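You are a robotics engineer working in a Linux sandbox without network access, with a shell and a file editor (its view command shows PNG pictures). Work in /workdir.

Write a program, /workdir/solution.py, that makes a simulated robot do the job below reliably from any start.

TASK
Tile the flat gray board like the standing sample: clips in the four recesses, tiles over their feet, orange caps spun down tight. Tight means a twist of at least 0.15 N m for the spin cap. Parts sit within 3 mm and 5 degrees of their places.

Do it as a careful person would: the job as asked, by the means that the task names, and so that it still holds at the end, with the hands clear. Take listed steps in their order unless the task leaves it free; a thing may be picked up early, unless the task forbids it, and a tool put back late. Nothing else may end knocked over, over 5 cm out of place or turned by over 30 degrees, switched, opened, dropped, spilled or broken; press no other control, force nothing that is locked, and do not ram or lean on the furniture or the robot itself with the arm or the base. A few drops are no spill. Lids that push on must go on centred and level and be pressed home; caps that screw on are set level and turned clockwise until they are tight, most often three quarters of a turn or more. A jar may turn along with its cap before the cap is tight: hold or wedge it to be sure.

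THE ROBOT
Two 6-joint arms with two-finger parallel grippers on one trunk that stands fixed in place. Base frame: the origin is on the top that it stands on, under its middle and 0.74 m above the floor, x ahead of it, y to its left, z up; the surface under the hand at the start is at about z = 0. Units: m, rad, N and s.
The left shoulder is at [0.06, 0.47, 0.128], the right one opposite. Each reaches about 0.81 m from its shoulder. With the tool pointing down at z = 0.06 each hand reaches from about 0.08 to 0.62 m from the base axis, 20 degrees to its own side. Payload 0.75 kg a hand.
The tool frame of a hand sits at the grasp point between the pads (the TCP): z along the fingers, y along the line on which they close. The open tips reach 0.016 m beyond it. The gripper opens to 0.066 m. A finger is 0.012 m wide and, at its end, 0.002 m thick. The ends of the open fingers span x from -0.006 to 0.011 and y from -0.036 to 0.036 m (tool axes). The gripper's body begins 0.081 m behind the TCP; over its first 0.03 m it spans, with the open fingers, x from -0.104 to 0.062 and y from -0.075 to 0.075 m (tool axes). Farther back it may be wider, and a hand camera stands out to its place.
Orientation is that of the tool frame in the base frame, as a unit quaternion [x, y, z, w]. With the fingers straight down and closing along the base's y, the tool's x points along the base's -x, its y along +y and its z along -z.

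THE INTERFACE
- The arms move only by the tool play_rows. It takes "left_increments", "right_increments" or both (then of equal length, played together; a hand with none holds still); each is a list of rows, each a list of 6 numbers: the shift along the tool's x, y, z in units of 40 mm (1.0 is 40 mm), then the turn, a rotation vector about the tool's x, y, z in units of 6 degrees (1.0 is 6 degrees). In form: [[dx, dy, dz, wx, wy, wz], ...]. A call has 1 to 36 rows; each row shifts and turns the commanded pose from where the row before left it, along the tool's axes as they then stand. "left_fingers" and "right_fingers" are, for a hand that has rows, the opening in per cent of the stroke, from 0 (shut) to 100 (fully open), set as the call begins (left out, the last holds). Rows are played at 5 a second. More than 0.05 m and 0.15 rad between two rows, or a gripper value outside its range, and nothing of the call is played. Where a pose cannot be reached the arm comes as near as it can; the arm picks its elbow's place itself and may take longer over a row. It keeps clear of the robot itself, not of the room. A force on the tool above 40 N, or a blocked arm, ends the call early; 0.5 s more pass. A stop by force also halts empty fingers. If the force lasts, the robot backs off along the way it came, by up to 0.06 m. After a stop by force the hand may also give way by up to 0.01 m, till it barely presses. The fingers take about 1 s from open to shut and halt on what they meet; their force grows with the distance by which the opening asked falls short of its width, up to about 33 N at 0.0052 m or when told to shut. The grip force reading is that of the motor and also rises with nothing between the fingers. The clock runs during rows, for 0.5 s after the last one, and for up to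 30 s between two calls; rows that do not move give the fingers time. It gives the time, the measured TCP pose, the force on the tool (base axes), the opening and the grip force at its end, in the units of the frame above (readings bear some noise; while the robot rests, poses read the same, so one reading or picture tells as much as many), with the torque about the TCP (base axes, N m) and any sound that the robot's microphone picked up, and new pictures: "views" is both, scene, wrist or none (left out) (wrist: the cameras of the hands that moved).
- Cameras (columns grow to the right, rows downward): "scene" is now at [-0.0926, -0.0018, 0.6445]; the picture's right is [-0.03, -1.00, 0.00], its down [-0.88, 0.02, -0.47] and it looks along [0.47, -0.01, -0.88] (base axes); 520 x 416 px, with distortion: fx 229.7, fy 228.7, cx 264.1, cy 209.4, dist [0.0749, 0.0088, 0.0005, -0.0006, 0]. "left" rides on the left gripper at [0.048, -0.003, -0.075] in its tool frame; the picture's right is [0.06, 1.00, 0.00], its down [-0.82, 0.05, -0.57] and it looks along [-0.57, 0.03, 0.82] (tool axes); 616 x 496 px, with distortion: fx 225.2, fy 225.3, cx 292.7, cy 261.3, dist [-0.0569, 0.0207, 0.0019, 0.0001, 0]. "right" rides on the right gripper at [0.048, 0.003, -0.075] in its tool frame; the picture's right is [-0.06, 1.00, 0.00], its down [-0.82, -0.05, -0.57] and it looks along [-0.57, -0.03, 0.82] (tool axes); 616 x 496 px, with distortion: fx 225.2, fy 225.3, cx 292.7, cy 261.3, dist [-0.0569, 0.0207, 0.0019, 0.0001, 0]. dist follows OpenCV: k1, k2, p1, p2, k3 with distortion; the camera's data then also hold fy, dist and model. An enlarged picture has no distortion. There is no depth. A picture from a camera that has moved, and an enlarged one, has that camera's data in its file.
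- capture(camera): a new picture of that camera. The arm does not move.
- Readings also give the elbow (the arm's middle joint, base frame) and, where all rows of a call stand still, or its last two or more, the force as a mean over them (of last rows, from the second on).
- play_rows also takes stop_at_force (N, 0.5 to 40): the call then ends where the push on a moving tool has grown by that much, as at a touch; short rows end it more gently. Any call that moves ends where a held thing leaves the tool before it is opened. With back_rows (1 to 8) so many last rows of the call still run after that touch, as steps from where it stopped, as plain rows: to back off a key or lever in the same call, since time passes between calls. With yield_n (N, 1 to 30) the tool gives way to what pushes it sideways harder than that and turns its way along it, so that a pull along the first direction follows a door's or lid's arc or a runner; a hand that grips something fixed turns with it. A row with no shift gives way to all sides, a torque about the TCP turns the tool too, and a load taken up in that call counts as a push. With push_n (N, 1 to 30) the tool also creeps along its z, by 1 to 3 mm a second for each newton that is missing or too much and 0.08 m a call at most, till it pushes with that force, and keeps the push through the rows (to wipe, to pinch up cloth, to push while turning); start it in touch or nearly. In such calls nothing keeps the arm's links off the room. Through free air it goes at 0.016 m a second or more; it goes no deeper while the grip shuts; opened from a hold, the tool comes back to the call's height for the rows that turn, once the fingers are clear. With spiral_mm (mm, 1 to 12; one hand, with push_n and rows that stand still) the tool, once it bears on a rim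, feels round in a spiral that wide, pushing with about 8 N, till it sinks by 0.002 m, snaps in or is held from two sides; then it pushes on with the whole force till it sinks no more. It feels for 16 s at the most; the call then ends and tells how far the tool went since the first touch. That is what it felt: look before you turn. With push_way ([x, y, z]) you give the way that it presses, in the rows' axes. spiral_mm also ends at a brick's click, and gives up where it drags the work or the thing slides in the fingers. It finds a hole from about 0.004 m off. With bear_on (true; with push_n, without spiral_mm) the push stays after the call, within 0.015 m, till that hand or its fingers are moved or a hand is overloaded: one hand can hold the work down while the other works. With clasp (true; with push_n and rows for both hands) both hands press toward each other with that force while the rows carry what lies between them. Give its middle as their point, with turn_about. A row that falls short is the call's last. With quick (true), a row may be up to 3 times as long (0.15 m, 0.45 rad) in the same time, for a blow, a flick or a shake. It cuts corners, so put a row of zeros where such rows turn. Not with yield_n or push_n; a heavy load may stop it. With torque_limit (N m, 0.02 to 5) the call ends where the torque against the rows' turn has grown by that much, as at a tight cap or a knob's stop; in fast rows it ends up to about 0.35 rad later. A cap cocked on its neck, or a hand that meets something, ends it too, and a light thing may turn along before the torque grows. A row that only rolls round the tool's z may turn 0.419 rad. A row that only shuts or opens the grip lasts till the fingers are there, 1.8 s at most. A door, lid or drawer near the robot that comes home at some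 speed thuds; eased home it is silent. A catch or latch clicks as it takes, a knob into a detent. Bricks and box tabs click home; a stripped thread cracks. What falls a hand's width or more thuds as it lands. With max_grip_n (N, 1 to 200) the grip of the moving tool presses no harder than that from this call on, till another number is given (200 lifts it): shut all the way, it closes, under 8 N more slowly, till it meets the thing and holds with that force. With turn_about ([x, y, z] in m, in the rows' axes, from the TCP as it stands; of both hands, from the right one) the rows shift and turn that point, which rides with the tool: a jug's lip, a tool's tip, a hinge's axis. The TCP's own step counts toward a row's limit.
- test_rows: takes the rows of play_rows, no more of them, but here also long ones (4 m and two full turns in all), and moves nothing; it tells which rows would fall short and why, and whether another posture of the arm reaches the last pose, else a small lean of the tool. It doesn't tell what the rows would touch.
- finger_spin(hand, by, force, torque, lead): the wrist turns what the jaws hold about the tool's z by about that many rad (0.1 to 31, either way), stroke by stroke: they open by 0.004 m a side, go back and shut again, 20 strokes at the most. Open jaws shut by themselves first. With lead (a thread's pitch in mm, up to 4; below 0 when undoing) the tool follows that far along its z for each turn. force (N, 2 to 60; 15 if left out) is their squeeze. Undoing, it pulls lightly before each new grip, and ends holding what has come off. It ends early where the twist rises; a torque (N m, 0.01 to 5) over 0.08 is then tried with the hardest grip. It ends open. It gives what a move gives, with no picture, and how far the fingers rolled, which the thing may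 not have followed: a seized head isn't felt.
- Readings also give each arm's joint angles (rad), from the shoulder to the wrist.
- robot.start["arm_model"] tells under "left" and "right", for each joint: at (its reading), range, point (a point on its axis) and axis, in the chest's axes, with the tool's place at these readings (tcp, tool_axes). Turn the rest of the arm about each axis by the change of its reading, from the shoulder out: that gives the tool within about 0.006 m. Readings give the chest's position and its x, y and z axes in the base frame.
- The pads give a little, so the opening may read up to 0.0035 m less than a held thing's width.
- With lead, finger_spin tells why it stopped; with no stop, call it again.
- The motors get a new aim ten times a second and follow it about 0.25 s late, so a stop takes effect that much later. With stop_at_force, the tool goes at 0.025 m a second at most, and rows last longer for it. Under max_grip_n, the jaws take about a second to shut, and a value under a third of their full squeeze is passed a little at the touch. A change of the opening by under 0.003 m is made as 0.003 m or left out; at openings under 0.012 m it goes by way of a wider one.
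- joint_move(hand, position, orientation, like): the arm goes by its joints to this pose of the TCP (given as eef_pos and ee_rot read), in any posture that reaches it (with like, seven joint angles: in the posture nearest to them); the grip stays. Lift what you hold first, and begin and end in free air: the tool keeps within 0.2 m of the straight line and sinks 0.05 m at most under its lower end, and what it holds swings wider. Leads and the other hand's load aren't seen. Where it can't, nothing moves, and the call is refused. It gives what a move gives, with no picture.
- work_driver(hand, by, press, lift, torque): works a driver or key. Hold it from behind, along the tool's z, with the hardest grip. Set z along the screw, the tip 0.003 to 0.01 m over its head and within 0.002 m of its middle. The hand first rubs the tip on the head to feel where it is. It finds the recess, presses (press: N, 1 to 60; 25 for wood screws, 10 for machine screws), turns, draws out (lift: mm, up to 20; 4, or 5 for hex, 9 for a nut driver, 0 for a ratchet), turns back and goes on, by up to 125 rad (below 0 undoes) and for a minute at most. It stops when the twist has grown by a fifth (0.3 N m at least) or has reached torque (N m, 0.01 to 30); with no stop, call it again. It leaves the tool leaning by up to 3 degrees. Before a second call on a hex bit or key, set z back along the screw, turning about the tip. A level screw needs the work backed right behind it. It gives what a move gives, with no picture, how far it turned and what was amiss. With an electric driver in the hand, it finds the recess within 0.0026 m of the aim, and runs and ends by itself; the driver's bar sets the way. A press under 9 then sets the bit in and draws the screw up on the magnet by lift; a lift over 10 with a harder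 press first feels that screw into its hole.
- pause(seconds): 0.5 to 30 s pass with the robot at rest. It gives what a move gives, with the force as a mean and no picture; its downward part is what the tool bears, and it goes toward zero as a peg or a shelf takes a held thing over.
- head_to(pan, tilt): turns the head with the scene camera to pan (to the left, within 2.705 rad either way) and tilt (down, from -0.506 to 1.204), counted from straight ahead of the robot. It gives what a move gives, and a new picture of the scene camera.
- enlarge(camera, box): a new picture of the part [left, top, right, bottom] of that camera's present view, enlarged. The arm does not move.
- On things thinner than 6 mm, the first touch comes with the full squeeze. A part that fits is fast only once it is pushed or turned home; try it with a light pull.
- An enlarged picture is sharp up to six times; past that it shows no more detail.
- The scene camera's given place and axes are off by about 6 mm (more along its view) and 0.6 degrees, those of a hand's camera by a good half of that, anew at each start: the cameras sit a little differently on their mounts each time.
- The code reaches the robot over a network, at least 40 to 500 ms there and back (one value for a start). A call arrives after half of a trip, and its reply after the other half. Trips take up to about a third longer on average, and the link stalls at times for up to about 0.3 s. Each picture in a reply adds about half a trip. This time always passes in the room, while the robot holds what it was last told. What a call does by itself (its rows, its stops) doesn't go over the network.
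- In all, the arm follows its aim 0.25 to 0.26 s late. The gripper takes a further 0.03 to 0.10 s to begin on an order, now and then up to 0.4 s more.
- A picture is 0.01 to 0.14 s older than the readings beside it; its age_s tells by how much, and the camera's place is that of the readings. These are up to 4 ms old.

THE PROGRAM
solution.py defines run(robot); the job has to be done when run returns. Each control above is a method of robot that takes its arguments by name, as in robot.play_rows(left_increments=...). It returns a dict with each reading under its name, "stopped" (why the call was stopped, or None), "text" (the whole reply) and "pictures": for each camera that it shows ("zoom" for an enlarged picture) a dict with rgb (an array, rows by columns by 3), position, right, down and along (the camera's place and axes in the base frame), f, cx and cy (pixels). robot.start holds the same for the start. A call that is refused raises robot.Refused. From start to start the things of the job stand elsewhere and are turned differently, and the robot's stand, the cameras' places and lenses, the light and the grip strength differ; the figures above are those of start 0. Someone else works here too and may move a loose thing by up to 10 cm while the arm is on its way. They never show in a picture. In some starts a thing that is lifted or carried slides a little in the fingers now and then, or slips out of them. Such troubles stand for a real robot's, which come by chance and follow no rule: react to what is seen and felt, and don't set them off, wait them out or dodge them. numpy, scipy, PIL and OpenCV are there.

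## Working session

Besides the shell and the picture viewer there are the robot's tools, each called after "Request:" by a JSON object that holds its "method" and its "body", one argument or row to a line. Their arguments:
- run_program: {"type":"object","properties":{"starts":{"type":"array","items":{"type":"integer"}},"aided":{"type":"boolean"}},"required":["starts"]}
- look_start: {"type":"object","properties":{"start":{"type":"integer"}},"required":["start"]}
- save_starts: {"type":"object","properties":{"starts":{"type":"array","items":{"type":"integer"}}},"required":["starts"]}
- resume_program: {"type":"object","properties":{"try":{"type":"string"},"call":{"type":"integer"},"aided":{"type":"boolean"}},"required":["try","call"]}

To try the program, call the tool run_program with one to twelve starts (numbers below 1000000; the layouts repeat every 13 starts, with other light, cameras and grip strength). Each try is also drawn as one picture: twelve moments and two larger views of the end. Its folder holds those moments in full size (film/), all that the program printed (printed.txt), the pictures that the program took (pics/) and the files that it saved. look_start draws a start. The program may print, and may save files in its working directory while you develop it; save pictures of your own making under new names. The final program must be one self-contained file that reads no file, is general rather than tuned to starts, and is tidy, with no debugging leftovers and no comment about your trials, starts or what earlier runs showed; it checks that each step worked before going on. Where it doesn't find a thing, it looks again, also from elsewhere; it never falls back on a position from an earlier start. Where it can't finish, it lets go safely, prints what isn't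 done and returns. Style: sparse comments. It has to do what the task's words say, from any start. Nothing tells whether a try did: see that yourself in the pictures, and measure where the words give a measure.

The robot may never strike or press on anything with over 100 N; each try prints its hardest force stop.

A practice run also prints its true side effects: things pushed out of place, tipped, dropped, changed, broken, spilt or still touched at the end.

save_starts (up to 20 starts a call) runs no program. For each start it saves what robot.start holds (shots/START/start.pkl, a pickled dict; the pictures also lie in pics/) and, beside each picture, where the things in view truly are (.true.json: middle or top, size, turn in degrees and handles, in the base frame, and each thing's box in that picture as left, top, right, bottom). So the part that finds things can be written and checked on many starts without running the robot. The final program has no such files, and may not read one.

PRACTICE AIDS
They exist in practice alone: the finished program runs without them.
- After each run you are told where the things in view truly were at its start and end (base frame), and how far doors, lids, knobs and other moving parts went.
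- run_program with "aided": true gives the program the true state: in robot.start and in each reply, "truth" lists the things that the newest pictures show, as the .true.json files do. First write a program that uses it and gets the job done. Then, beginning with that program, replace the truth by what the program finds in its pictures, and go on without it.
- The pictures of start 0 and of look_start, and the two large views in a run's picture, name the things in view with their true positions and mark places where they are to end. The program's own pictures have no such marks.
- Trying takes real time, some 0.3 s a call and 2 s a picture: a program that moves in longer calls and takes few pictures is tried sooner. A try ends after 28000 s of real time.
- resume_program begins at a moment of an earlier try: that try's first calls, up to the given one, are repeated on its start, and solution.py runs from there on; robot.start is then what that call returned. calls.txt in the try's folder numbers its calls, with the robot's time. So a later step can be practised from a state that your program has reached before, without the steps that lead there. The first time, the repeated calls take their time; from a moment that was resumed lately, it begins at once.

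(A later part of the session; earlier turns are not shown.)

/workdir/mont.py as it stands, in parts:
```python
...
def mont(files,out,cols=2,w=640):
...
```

```bash
cd /workdir; mkdir -p dev; cat > dev/kin.py <<'EOF'
import numpy as np
from scipy.spatial.transform import Rotation as Rot

SIDE = {'left': 1.0, 'right': -1.0}
def rx(a): c, s = np.cos(a), np.sin(a); return np.array([[1, 0, 0], [0, c, -s], [0, s, c]])
def ry(a): c, s = np.cos(a), np.sin(a); return np.array([[c, 0, s], [0, 1, 0], [-s, 0, c]])
def rz(a): c, s = np.cos(a), np.sin(a); return np.array([[c, -s, 0], [s, c, 0], [0, 0, 1]])
def rotv(v): return Rot.from_rotvec(v).as_matrix()
def vecr(R): return Rot.from_matrix(R).as_rotvec()
def pose(R=np.eye(3), p=(0, 0, 0)):
    T = np.eye(4); T[:3, :3] = R; T[:3, 3] = p; return T
def inv(T): return pose(T[:3, :3].T, -T[:3, :3].T @ T[:3, 3])
def down(yaw): return rz(yaw) @ np.diag([-1., 1, -1])
def fk(h, q):
    s = -SIDE[h]
    T = pose(rz(s*q[0]) @ ry(q[1]), (0.06, -s*0.47, 0.128))
    T = T @ pose(ry(q[2]), (0.0595, 0, 0.3))
    T = T @ pose(rz(s*q[3]) @ ry(q[4]) @ rz(s*q[5]), (0, 0, 0.3))
    return T @ pose(p=(0, 0, 0.1997))
def q6(r, h):
    return np.delete(np.array(r[h+'_joint angles'], float), 2)
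def read(r, h):
    return pose(Rot.from_quat(r[h+'_ee_rot']).as_matrix(), r[h+'_eef_pos'])
EOF
cat > dev/exp_common.py <<'EOF'
import pickle
class Ex:
    def __init__(s, robot):
        s.robot = robot; s.r = robot.start
        s.cmd = {h: read(s.r, h) for h in SIDE}
        s.log = [('start', None, None, robot.start)]
    def rec(s, tag, h, r, verbose=True):
        s.log.append((tag, h, None if h is None else s.cmd[h].copy(), r))
        if h is not None and 't' in r:
            s.r = r
            T = read(r, h)
            if verbose: print(len(s.log)-1, tag, h, 't', r['t'], 'cmd', np.round(s.cmd[h][:3,3]*1000,1), 'err', np.round((T[:3,3]-s.cmd[h][:3,3])*1000,1), np.round(np.degrees(vecr(T[:3,:3]@s.cmd[h][:3,:3].T)),1), 'F', r[h+'_ft_force'], 'w', r[h+'_gripper_width'], r[h+'_grip_force'], r['stopped'])
        return r
    def go(s, h, p, R=None, step=0.03, tag='go', still=2, **kw):
        T0 = s.cmd[h]; p = np.array(p, float)
        if R is None: R = T0[:3,:3]
        rv = vecr(T0[:3,:3].T @ R)
        n = int(max(1, np.ceil(np.linalg.norm(p-T0[:3,3])/step), np.ceil(np.linalg.norm(rv)/0.12)))
        rows = []
        for i in range(n):
            Ri = T0[:3,:3] @ rotv(rv*i/n)
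            rows.append([float(x) for x in list(Ri.T @ ((p-T0[:3,3])/n)/0.04)+list(np.degrees(rv/n)/6)])
        if 'f' in kw: kw[h+'_fingers'] = kw.pop('f')
        r = s.robot.play_rows(**{h+'_increments': rows+[[0]*6]*still}, **kw)
        s.cmd[h] = pose(R, p)
        return s.rec(tag, h, r)
    def zoom(s, cam, box, tag='zoom'):
        return s.rec(tag, None, s.robot.enlarge(camera=cam, box=[int(b) for b in box]))
    def save(s):
        pickle.dump(s.log, open('log.pkl','wb'))
D = np.radians
EOF
cat > dev/e2.py <<'EOF'
def run(robot):
    e = Ex(robot)
    e.go('left', [0.35,0.45,0.25], down(0))
    e.go('right', [0.35,-0.4,0.25], down(0))
    r = e.rec('scene', None, robot.capture(camera='scene'))
    print(r.keys(), r['text'])
    r = e.zoom('scene', [205,195,295,260]); print(r['text'])
    e.zoom('scene', [130,160,230,240]); e.zoom('scene', [140,235,240,310]); e.zoom('scene', [275,170,375,260]); e.zoom('scene',[200,100,290,200])
    for h, s in (('left',1),('right',-1)):
        for (x,y,z,yaw) in [(0.325,0.10,0.14,0),(0.325,0.10,0.14,-45),(0.325,0.10,0.14,-90),(0.325,0.08,0.08,-90),(0.356,0.08,0.045,-90),(0.294,0.08,0.045,-90),
                            (0.294,0.08,0.08,-135),(0.325,0.04,0.08,-90),(0.325,0.0,0.08,-90),(0.25,0.0,0.08,-90),(0.2,0.0,0.08,0),(0.2,0.2,0.10,-45),(0.325,0.25,0.10,-90),(0.45,0.25,0.12,-110),(0.325,0.10,0.14,-90),(0.325,0.10,0.14,0),(0.325,0.10,0.14,90),(0.325,0.08,0.08,90),(0.325,0.08,0.08,0),(0.325,0.08,0.08,-90)]:
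            e.go(h, [x,s*y,z], down(D(s*yaw)), views='wrist')
        for i in range(6):
            e.go(h, e.cmd[h][:3,3]+[0.001,0,0], views='wrist' if i%3==2 else 'none')
        for i in range(6):
            e.go(h, e.cmd[h][:3,3]+[-0.001,0,0], views='wrist' if i%3==2 else 'none')
        for i in range(6):
            e.go(h, e.cmd[h][:3,3]+[0,0.001,0], views='wrist' if i%3==2 else 'none')
        for i in range(6):
            e.go(h, e.cmd[h][:3,3]+[0,-0.001,0], views='wrist' if i%3==2 else 'none')
        for i in range(6):
            e.go(h, e.cmd[h][:3,3]+[0,0,-0.001], views='wrist' if i%3==2 else 'none')
        e.zoom(h, [180,150,400,320])
        e.go(h, e.cmd[h][:3,3], f=50, still=6, views='wrist'); e.zoom(h, [180,150,400,320])
        e.go(h, e.cmd[h][:3,3], f=0, still=6, views='wrist'); e.zoom(h, [180,150,400,320])
        e.go(h, [0.35,s*0.42,0.25], down(0), f=100)
    e.save()
EOF
cat dev/kin.py dev/exp_common.py dev/e2.py > solution.py
```

```text
(no output)
```

Request:
{"method": "run_program", "body": {
  "starts": [1],
  "aided": true
}}

```text
start 1: the program ran to its end; ended at 209 s after 120 calls; force stops 0; side effects: none; picture: runs/004_start1/film.png
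truly, at the start (base frame, m): red half tile middle [0.376, -0.382, 0.005], turned -105.0 degrees; yellow half tile middle [0.202, -0.225, 0.005], turned 10.0 degrees; white long tile middle [0.114, 0.221, 0.005], turned -115.0 degrees; white long tile middle [0.521, 0.301, 0.005], turned -118.0 degrees; leveling clip middle [0.373, -0.153, 0.022], turned -91.0 degrees; leveling clip middle [0.463, -0.083, 0.022], turned 103.0 degrees; leveling clip middle [0.317, -0.199, 0.022], turned 124.0 degrees; leveling clip middle [0.41, -0.199, 0.022], turned 118.0 degrees; spin cap middle [0.563, -0.229, 0.013], turned -165.0 degrees; spin cap middle [0.183, -0.034, 0.013], turned -14.0 degrees; spin cap middle [0.42, -0.262, 0.013], turned 47.0 degrees; spin cap middle [0.456, -0.481, 0.013], turned 101.0 degrees; green half tile middle [0.255, -0.315, 0.005], turned 0.0 degrees; grey long tile middle [0.325, 0.31, 0.005], turned -90.0 degrees
truly, at the end (base frame, m): red half tile middle [0.376, -0.382, 0.005], turned -105.0 degrees; yellow half tile middle [0.202, -0.225, 0.005], turned 10.0 degrees; white long tile middle [0.114, 0.221, 0.005], turned -115.0 degrees; white long tile middle [0.521, 0.301, 0.005], turned -118.0 degrees; leveling clip middle [0.373, -0.153, 0.022], turned -91.0 degrees; leveling clip middle [0.463, -0.083, 0.022], turned 103.0 degrees; leveling clip middle [0.317, -0.199, 0.022], turned 124.0 degrees; leveling clip middle [0.41, -0.199, 0.022], turned 118.0 degrees; spin cap middle [0.563, -0.229, 0.013], turned -165.0 degrees; spin cap middle [0.183, -0.034, 0.013], turned -14.0 degrees; spin cap middle [0.42, -0.262, 0.013], turned 47.0 degrees; spin cap middle [0.456, -0.481, 0.013], turned 101.0 degrees; grey long tile middle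 [0.325, 0.31, 0.005], turned -90.0 degrees; green half tile middle [0.255, -0.315, 0.005], turned 0.0 degrees
-0.1 -0.2  0. ] F [0.9, 3.1, 0.2] w 0.0659 0.1 None
97 go right t 177.8 cmd [325. -79.  80.] err [ 1.5 -0.6 -0.3] [-0.1 -0.2 -0.2] F [0.2, -1.3, -0.2] w 0.0659 0.0 None
98 go right t 179.0 cmd [325. -78.  80.] err [ 1.1 -1.  -0.2] [-0.1 -0.2  0. ] F [-1.3, -3.0, -0.6] w 0.0659 0.1 None
99 go right t 180.3 cmd [325. -77.  80.] err [ 0.5 -1.6  0.1] [-0.1 -0.2  0. ] F [-1.3, -2.3, 0.5] w 0.0659 0.0 None
100 go right t 181.6 cmd [325. -76.  80.] err [ 0.4 -0.9  1.4] [ 0.1 -0.2  0. ] F [-2.4, -3.4, -0.8] w 0.0659 0.1 None
101 go right t 182.8 cmd [325. -75.  80.] err [ 0.7 -1.1  1.9] [ 0.1 -0.2  0. ] F [-2.3, -3.5, -1.1] w 0.0659 0.0 None
102 go right t 184.1 cmd [325. -74.  80.] err [ 0.5 -1.4  1.8] [ 0.1 -0.2  0. ] F [-2.6, -3.8, 0.4] w 0.0659 0.1 None
103 go right t 185.4 cmd [325. -75.  80.] err [ 0.5 -0.2  1.8] [ 0.1 -0.2  0. ] F [-1.8, -2.5, 0.0] w 0.0659 0.1 None
104 go right t 186.6 cmd [325. -76.  80.] err [0.6 0.9 1.8] [ 0.1 -0.2  0. ] F [-0.9, -1.0, 0.7] w 0.0659 0.1 None
105 go right t 187.9 cmd [325. -77.  80.] err [0.5 1.8 1.7] [ 0.1 -0.2  0. ] F [0.6, 0.0, 0.2] w 0.0659 0.0 None
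106 go right t 189.2 cmd [325. -78.  80.] err [0.3 2.2 0.6] [-0.  -0.2  0. ] F [1.0, 1.3, 0.5] w 0.0659 0.0 None
107 go right t 190.5 cmd [325. -79.  80.] err [-0.8  1.7 -1.4] [-0.3  0.   0. ] F [0.3, -0.2, -1.0] w 0.0659 0.0 None
108 go right t 191.7 cmd [325. -80.  80.] err [-0.8  2.6 -1.3] [-0.3  0.   0. ] F [1.5, 1.1, -0.5] w 0.0659 0.0 None
109 go right t 193.0 cmd [325. -80.  79.] err [-0.8  2.3 -0.5] [-0.3  0.   0. ] F [1.1, 2.3, -0.6] w 0.0659 0.0 None
110 go right t 194.3 cmd [325. -80.  78.] err [-0.8  1.9 -0.4] [-0.3  0.   0. ] F [1.6, 1.9, 0.2] w 0.0659 0.1 None
111 go right t 195.6 cmd [325. -80.  77.] err [-0.7  1.9  0.5] [-0.3 -0.2  0. ] F [1.7, 1.8, 0.5] w 0.0659 0.0 None
112 go right t 196.9 cmd [325. -80.  76.] err [-0.4  2.   0.9] [-0.2 -0.1  0. ] F [1.2, 1.8, 1.4] w 0.0659 0.1 None
113 go right t 198.2 cmd [325. -80.  75.] err [-0.5  1.9  1.2] [-0.2 -0.1  0. ] F [0.2, 2.6, 0.4] w 0.0659 0.0 None
114 go right t 199.4 cmd [325. -80.  74.] err [-0.2  2.3  2. ] [-0.2 -0.2  0. ] F [1.0, 1.3, 0.1] w 0.0659 0.1 None
116 go right t 202.1 cmd [325. -80.  74.] err [-0.2  2.2  0.7] [-0.2 -0.2 -0.2] F [0.7, 1.5, 0.4] w 0.0331 0.0 None
118 go right t 204.9 cmd [325. -80.  74.] err [-0.2  2.   0.5] [-0.2 -0.2 -0.2] F [-0.1, 0.8, -0.3] w 0.0 20.6 None
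120 go right t 209.0 cmd [ 350. -420.  250.] err [-1.3  1.9 -4.7] [0.3 1.  0.1] F [0.7, 0.5, -2.4] w 0.0659 0.1 None
```

```bash
cd /workdir/runs/004_start1; head -40 printed.txt | cut -c1-260; python3 - <<'EOF'
import pickle,cv2,sys
sys.path.insert(0,'/workdir');from mont import mont
L=pickle.load(open('log.pkl','rb'))
g=lambda i:list(L[i][3]['pictures'].values())[0]['rgb'][...,::-1].copy()
mont([g(i) for i in (11,12,13,15,59,61,63,5,7)],'/workdir/tmp/m.png',3,600)
EOF
```

```text
1 go left t 3.6 cmd [350. 450. 250.] err [ 2.2 -0.1 -2.2] [-0.8  0.2  0.1] F [3.2, -1.3, -0.5] w 0.0659 0.1 None
2 go right t 6.4 cmd [ 350. -400.  250.] err [ 1.1  0.5 -3.2] [ 0.5  0.8 -0.1] F [3.1, 0.0, 1.1] w 0.0659 0.1 None
dict_keys(['stopped', 'text', 'taken', 'truth', 'pictures']) taken
5.82 times; it has an f, cx and cy of its own
9 go left t 11.3 cmd [325. 100. 140.] err [-1.1  2.5  1.9] [-0.3  0.1 -0.1] F [-1.9, 3.4, -1.1] w 0.0659 0.1 None
10 go left t 13.8 cmd [325. 100. 140.] err [-1.   2.1  1.8] [-0.3 -0.   0.3] F [-3.3, 3.1, -0.8] w 0.0659 0.3 None
11 go left t 16.3 cmd [325. 100. 140.] err [0.3 2.  1.4] [-0.1 -0.2  0.3] F [-2.2, 1.5, -0.8] w 0.0659 0.0 None
12 go left t 18.1 cmd [325.  80.  80.] err [1.9 0.2 5.5] [-0.5 -0.5 -0. ] F [1.4, -1.3, 1.7] w 0.0659 0.1 None
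13 go left t 19.6 cmd [356.  80.  45.] err [-2.   2.9  2. ] [0.2 0.  0.2] F [-2.1, 2.2, 0.5] w 0.0659 0.1 None
14 go left t 21.3 cmd [294.  80.  45.] err [ 0.   1.4 -5.5] [ 0.8  0.3 -0.2] F [2.4, -3.9, -1.6] w 0.0659 0.1 None
15 go left t 23.8 cmd [294.  80.  80.] err [-1.1  3.1 -8.9] [1.1 0.3 0.4] F [-0.7, 0.8, -2.2] w 0.0659 0.0 None
16 go left t 26.4 cmd [325.  40.  80.] err [-0.8  1.4  1.9] [ 0.  -0.2 -0.2] F [-2.1, 3.8, -1.1] w 0.0659 0.0 None
17 go left t 27.9 cmd [325.   0.  80.] err [0.3 1.4 1.6] [ 0.1 -0.1 -0.2] F [-3.0, 5.1, -1.7] w 0.0659 0.0 None
18 go left t 29.6 cmd [250.   0.  80.] err [ 0.2  0.8 -8.3] [ 1.3  0.3 -0.2] F [1.6, -5.5, 0.3] w 0.0659 0.0 None
19 go left t 33.5 cmd [200.   0.  80.] err [ 2.5  0.7 -8.1] [1.  0.1 0.1] F [2.4, -5.0, -0.5] w 0.0659 0.1 None
20 go left t 36.0 cmd [200. 200. 100.] err [ 0.5  0.1 -0.4] [ 0.3 -0.1  0.3] F [1.3, -2.4, -1.0] w 0.0659 0.0 None
21 go left t 38.6 cmd [325. 250. 100.] err [-1.6  1.8  1.1] [-0.6 -0.  -0. ] F [-2.8, 1.5, 0.3] w 0.0659 0.0 None
22 go left t 40.7 cmd [450. 250. 120.] err [-1.9  1.   1. ] [-0.7 -0.   0. ] F [-3.0, 2.9, -0.7] w 0.0659 0.1 None
23 go left t 43.2 cmd [325. 100. 140.] err [-0.9  1.8  1.8] [-0.3 -0.2 -0.2] F [-2.4, 3.6, -1.0] w 0.0659 0.1 None
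24 go left t 47.1 cmd [325. 100. 140.] err [-0.6  0.6  1.5] [-0.3  0.  -0.1] F [0.8, -1.2, -0.2] w 0.0659 0.1 None
25 go left t 51.0 cmd [325. 100. 140.] err [-0.4  0.4  1.6] [-0.3  0.  -0.2] F [-0.5, -0.9, 0.9] w 0.0659 0.1 None
26 go left t 52.8 cmd [325.  80.  80.] err [ 1.4 -0.1  6.2] [-0.7 -0.4 -0.2] F [0.5, 0.7, 1.2] w 0.0659 0.0 None
27 go left t 56.7 cmd [325.  80.  80.] err [1.1 0.7 4. ] [-0.5 -0.3  0.2] F [-0.6, 1.1, 0.6] w 0.0659 0.0 None
28 go left t 60.6 cmd [325.  80.  80.] err [0.7 1.2 3.3] [-0.2 -0.1  0.3] F [-2.7, 2.4, -0.2] w 0.0659 0.0 None
29 go left t 61.9 cmd [326.  80.  80.] err [0.  0.5 2.5] [-0.2 -0.   0.3] F [-2.3, 3.1, 0.1] w 0.0659 0.1 None
30 go left t 63.2 cmd [327.  80.  80.] err [-0.5  0.7  2.5] [-0.2 -0.   0.2] F [-2.3, 4.0, -0.6] w 0.0659 0.1 None
31 go left t 64.4 cmd [328.  80.  80.] err [-0.5  0.7  2.4] [-0.2 -0.   0.2] F [-2.1, 3.4, -1.0] w 0.0659 0.0 None
32 go left t 65.8 cmd [329.  80.  80.] err [-0.7  0.7  2.3] [-0.2 -0.   0.2] F [-2.4, 3.4, 0.0] w 0.0659 0.1 None
33 go left t 67.0 cmd [330.  80.  80.] err [-1.3  0.8  2.1] [-0.2 -0.   0.2] F [-3.3, 4.2, 0.3] w 0.0659 0.1 None
34 go left t 68.2 cmd [331.  80.  80.] err [-0.9  0.3  2.1] [0.  0.  0.2] F [-1.8, 1.6, -0.6] w 0.0659 0.1 None
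35 go left t 69.6 cmd [330.  80.  80.] err [0.2 0.2 2.1] [0.  0.  0.2] F [-0.4, 1.1, 0.2] w 0.0659 0.0 None
36 go left t 70.8 cmd [329.  80.  80.] err [1.1 0.2 2. ] [-0.   0.2  0.2] F [-0.3, 0.6, 0.9] w 0.0659 0.0 None
37 go left t 72.1 cmd [328.  80.  80.] err [2.  0.3 1.9] [-0.   0.2  0.2] F [1.2, -1.8, 0.4] w 0.0659 0.0 None
38 go left t 73.4 cmd [327.  80.  80.] err [ 1.5  1.  -1. ] [0.1 0.1 0.2] F [2.7, -3.1, 0.2] w 0.0659 0.0 None
39 go left t 74.6 cmd [326.  80.  80.] err [ 1.6  0.4 -1.7] [0.1 0.1 0.2] F [3.1, -1.7, 0.7] w 0.0659 0.0 None
40 go left t 75.9 cmd [325.  80.  80.] err [ 1.6  0.8 -2.5] [0.2 0.2 0.2] F [2.2, -2.7, -0.8] w 0.0659 0.0 None
41 go left t 77.2 cmd [325.  81.  80.] err [ 1.1  0.3 -3.4] [0.3 0.3 0.2] F [1.9, -2.2, 0.8] w 0.0659 0.0 None
42 go left t 78.5 cmd [325.  82.  80.] err [ 0.5  0.4 -4.4] [0.4 0.4 0.2] F [2.6, -4.7, 0.9] w 0.0659 0.1 None
43 go left t 79.9 cmd [325.  83.  80.] err [ 0.   0.  -5.4] [0.6 0.4 0.2] F [3.1, -4.2, 0.1] w 0.0659 0.1 None
44 go left t 81.2 cmd [325.  84.  80.] err [-0.6 -0.1 -6.7] [0.6 0.4 0.2] F [3.7, -4.4, -0.3] w 0.0659 0.0 None
```

View /workdir/tmp/m.png

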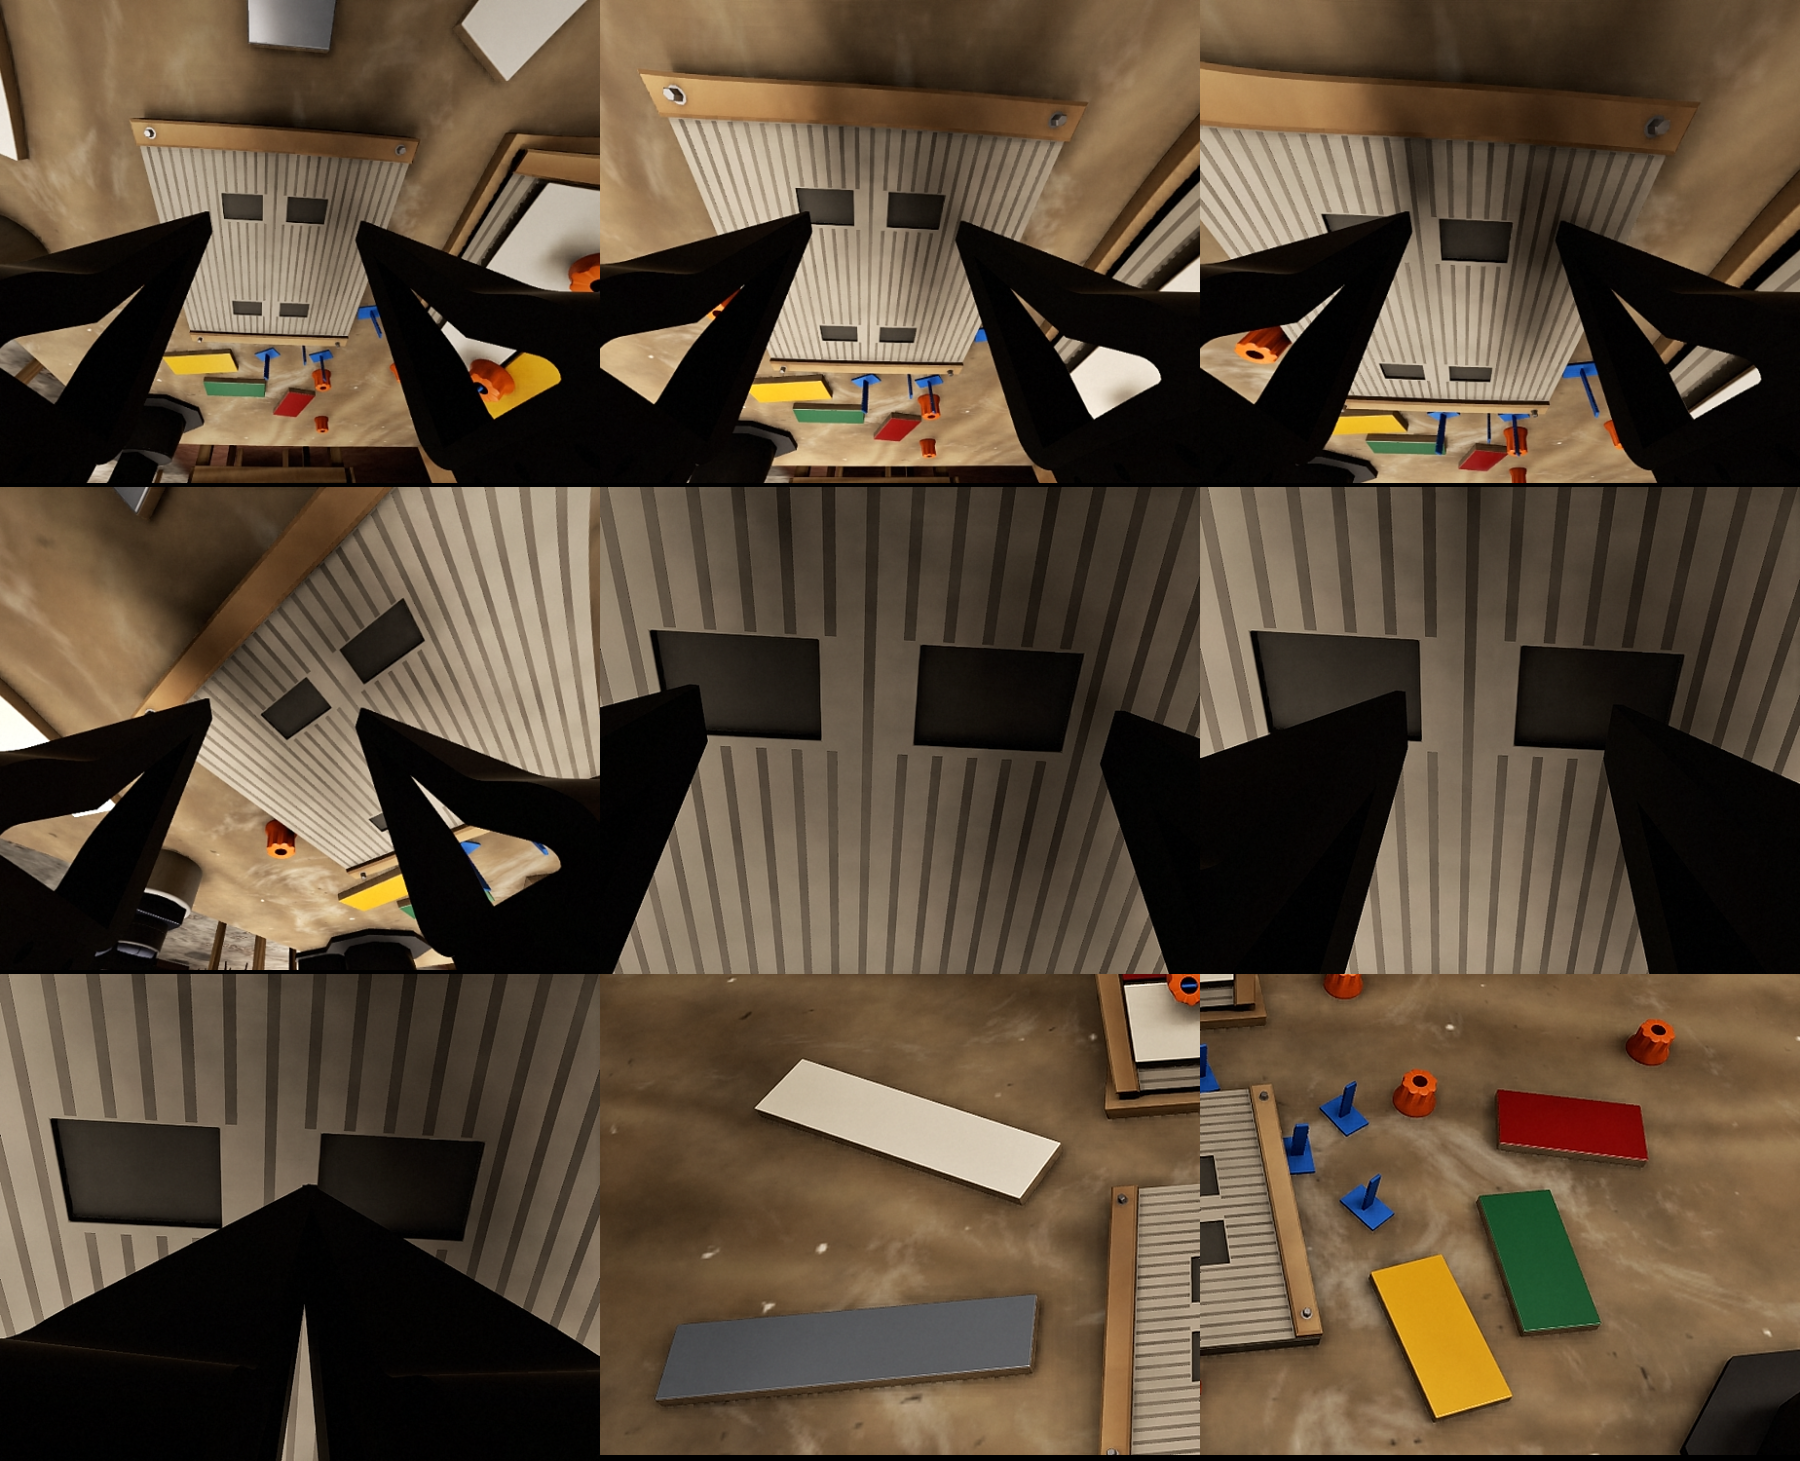

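```bash
cd /workdir; cat > dev/vis0.py <<'EOF'
import cv2, numpy as np
from scipy.ndimage import map_coordinates
class View:
    def __init__(s, pic):
        s.rgb = np.asarray(pic['rgb']); s.h, s.w = s.rgb.shape[:2]
        s.f = np.array([pic['f'], pic.get('fy', pic['f'])], float); s.c = np.array([pic['cx'], pic['cy']], float)
        s.dist = np.array(pic['dist'], float) if pic.get('dist') is not None else np.zeros(5)
        U, _, Vt = np.linalg.svd(np.column_stack([pic['right'], pic['down'], pic['along']]))
        s.T = pose(U @ Vt, pic['position'])
        s.img = cv2.GaussianBlur(s.rgb.astype(np.float32), (0, 0), 0.7)
    def pix(s, Pc):
        x, y = Pc[..., 0]/Pc[..., 2], Pc[..., 1]/Pc[..., 2]
        k1, k2, p1, p2, k3 = s.dist; r2 = x*x+y*y; g = 1+r2*(k1+r2*(k2+r2*k3))
        return np.stack([x*g+2*p1*x*y+p2*(r2+2*x*x), y*g+p1*(r2+2*y*y)+2*p2*x*y], -1)*s.f+s.c
    def proj(s, P, T=None):
        T = s.T if T is None else T
        return s.pix((P-T[:3, 3]) @ T[:3, :3])
    def rays(s, uv):
        K = np.array([[s.f[0], 0, s.c[0]], [0, s.f[1], s.c[1]], [0, 0, 1]])
        n = cv2.undistortPointsIter(np.asarray(uv, float).reshape(-1, 1, 2), K, s.dist, None, None, (3, 30, 1e-8))[:, 0]
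        return np.column_stack([n, np.ones(len(n))])
    def onz(s, uv, z, T=None):
        T = s.T if T is None else T
        d = s.rays(uv) @ T[:3, :3].T
        return T[:3, 3]+d*((z-T[2, 3])/d[:, 2])[:, None]
    def top(s, x0, x1, y0, y1, z, res, T=None):
        X, Y = np.meshgrid(np.arange(x1, x0, -res), np.arange(y1, y0, -res), indexing='ij')
        uv = s.proj(np.stack([X, Y, X*0+z], -1), T).astype(np.float32)
        return cv2.remap(s.rgb, uv[..., 0], uv[..., 1], cv2.INTER_CUBIC)
def measure(v, img, P, Q, T, reach, sign=1):
    # P on the edge, Q a little outside; img grows (sign 1) going outward
    pass
def edges(img, uv, n, reach, sign):
    t = np.arange(-reach-1, reach+1.01, 0.5)
    tan = np.column_stack([-n[:, 1], n[:, 0]])
    prof = 0
    for o in (-1, 0, 1):
        xy = uv[:, None]+n[:, None]*t[None, :, None]+tan[:, None]*o
        prof = prof+map_coordinates(img, [xy[..., 1], xy[..., 0]], order=1, mode='nearest')/3
    g = (prof[:, 2:]-prof[:, :-2]); t = t[1:-1]
    g = np.where(np.asarray(sign).reshape(-1, 1) == 0, abs(g), g*np.asarray(sign).reshape(-1, 1))
    k = np.clip(g.argmax(1), 1, len(t)-2); i = np.arange(len(g))
    w = np.clip(g-0.4*g[i, k][:, None], 0, None)*(abs(t[None]-t[k][:, None]) <= 2.5)
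    return (w*t).sum(1)/(w.sum(1)+1e-9), g[i, k]
EOF
cat > tmp/g1.py <<'EOF'
exec(open('dev/kin.py').read()); exec(open('dev/vis0.py').read())
import pickle
from scipy.optimize import least_squares
np.set_printoptions(precision=4,suppress=True,linewidth=150)
L=pickle.load(open('runs/004_start1/log.pkl','rb'))
V=lambda i:View(list(L[i][3]['pictures'].values())[0])
truth=[t for t in L[0][3]['truth'] if 'tile' in t['name']]
def rect(c,yaw,a,b,z,n=12):
    R=rz(yaw);P=[];Tn=[];N=[]
    for d,t,l,m in (((1,0),(0,1),a,b),((-1,0),(0,1),a,b),((0,1),(1,0),b,a),((0,-1),(1,0),b,a)):
        for u in np.linspace(-.85,.85,n):
            P.append(R@np.array([d[0]*l+t[0]*m*u,d[1]*l+t[1]*m*u,0])+[c[0],c[1],z]);Tn.append(R@[t[0],t[1],0]);N.append(R@[d[0],d[1],0])
    return np.array(P),np.array(Tn),np.array(N)
def normals(v,P,Tn,N,T):
    uv=v.proj(P,T);t=v.proj(P+Tn*1e-4,T)-uv;t/=np.linalg.norm(t,axis=1)[:,None]
    n=np.column_stack([-t[:,1],t[:,0]]);n*=np.sign(((v.proj(P+N*1e-4,T)-uv)*n).sum(1))[:,None]
    return uv,n
views=[V(i) for i in (5,6,7)]
T=views[0].T.copy()
for reach in (18,10,5,3,3):
    obs=[]
    for v in views:
        for t in truth:
            P,Tn,N=rect(t['centre'],np.radians(t['yaw']),t['size'][0]/2,t['size'][1]/2,0.01)
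            uv,n=normals(v,P,Tn,N,T)
            ok=(uv>20).all(1)&(uv<[v.w-20,v.h-20]).all(1)
            if ok.mean()<0.9: continue
            c=v.proj(np.array(t['centre']),T).astype(int);col=v.img[c[1],c[0]]
            img=np.minimum(np.linalg.norm(v.img-col,axis=2),80)
            d,g=edges(img,uv,n,reach,1)
            obs.append((v,P[ok],(uv+n*d[:,None])[ok],n[ok]))
    f=lambda x:np.concatenate([((v.proj(P,T@pose(rotv(x[:3]),x[3:]))-m)*n).sum(1) for v,P,m,n in obs])
    s=least_squares(f,np.zeros(6),loss='soft_l1');T=T@pose(rotv(s.x[:3]),s.x[3:]);print(len(obs),np.std(s.fun))
D_=inv(views[0].T)@T;print(D_[:3,3],np.degrees(vecr(D_[:3,:3])))
pickle.dump(T,open('tmp/Tscene1.pkl','wb'))
v=V(4);im=v.top(0.195,0.455,-0.16,0.16,0.016,0.00025,T)
for k in range(-12,13):
    y=int((0.13-k*0.01)/0.00025);cv2.line(im,(0,y),(14,y),(0,255,0));cv2.putText(im,str(325+k*10),(16,y+4),0,.4,(0,255,0))
for k in range(-15,16):
    x=int((0.16-k*0.01)/0.00025);cv2.line(im,(x,0),(x,14),(0,255,0));cv2.putText(im,str(k*10),(x-12,26),0,.4,(0,255,0))
cv2.imwrite('tmp/m.png',im[...,::-1])
EOF
python3 tmp/g1.py
```

```text
6 0.6733221806335258
6 0.5689883418834147
6 0.5689574019793358
6 0.5689483856038055
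6 0.56894780061649
[-0.0003  0.002   0.0036] [-0.193   0.1563 -0.0491]
```

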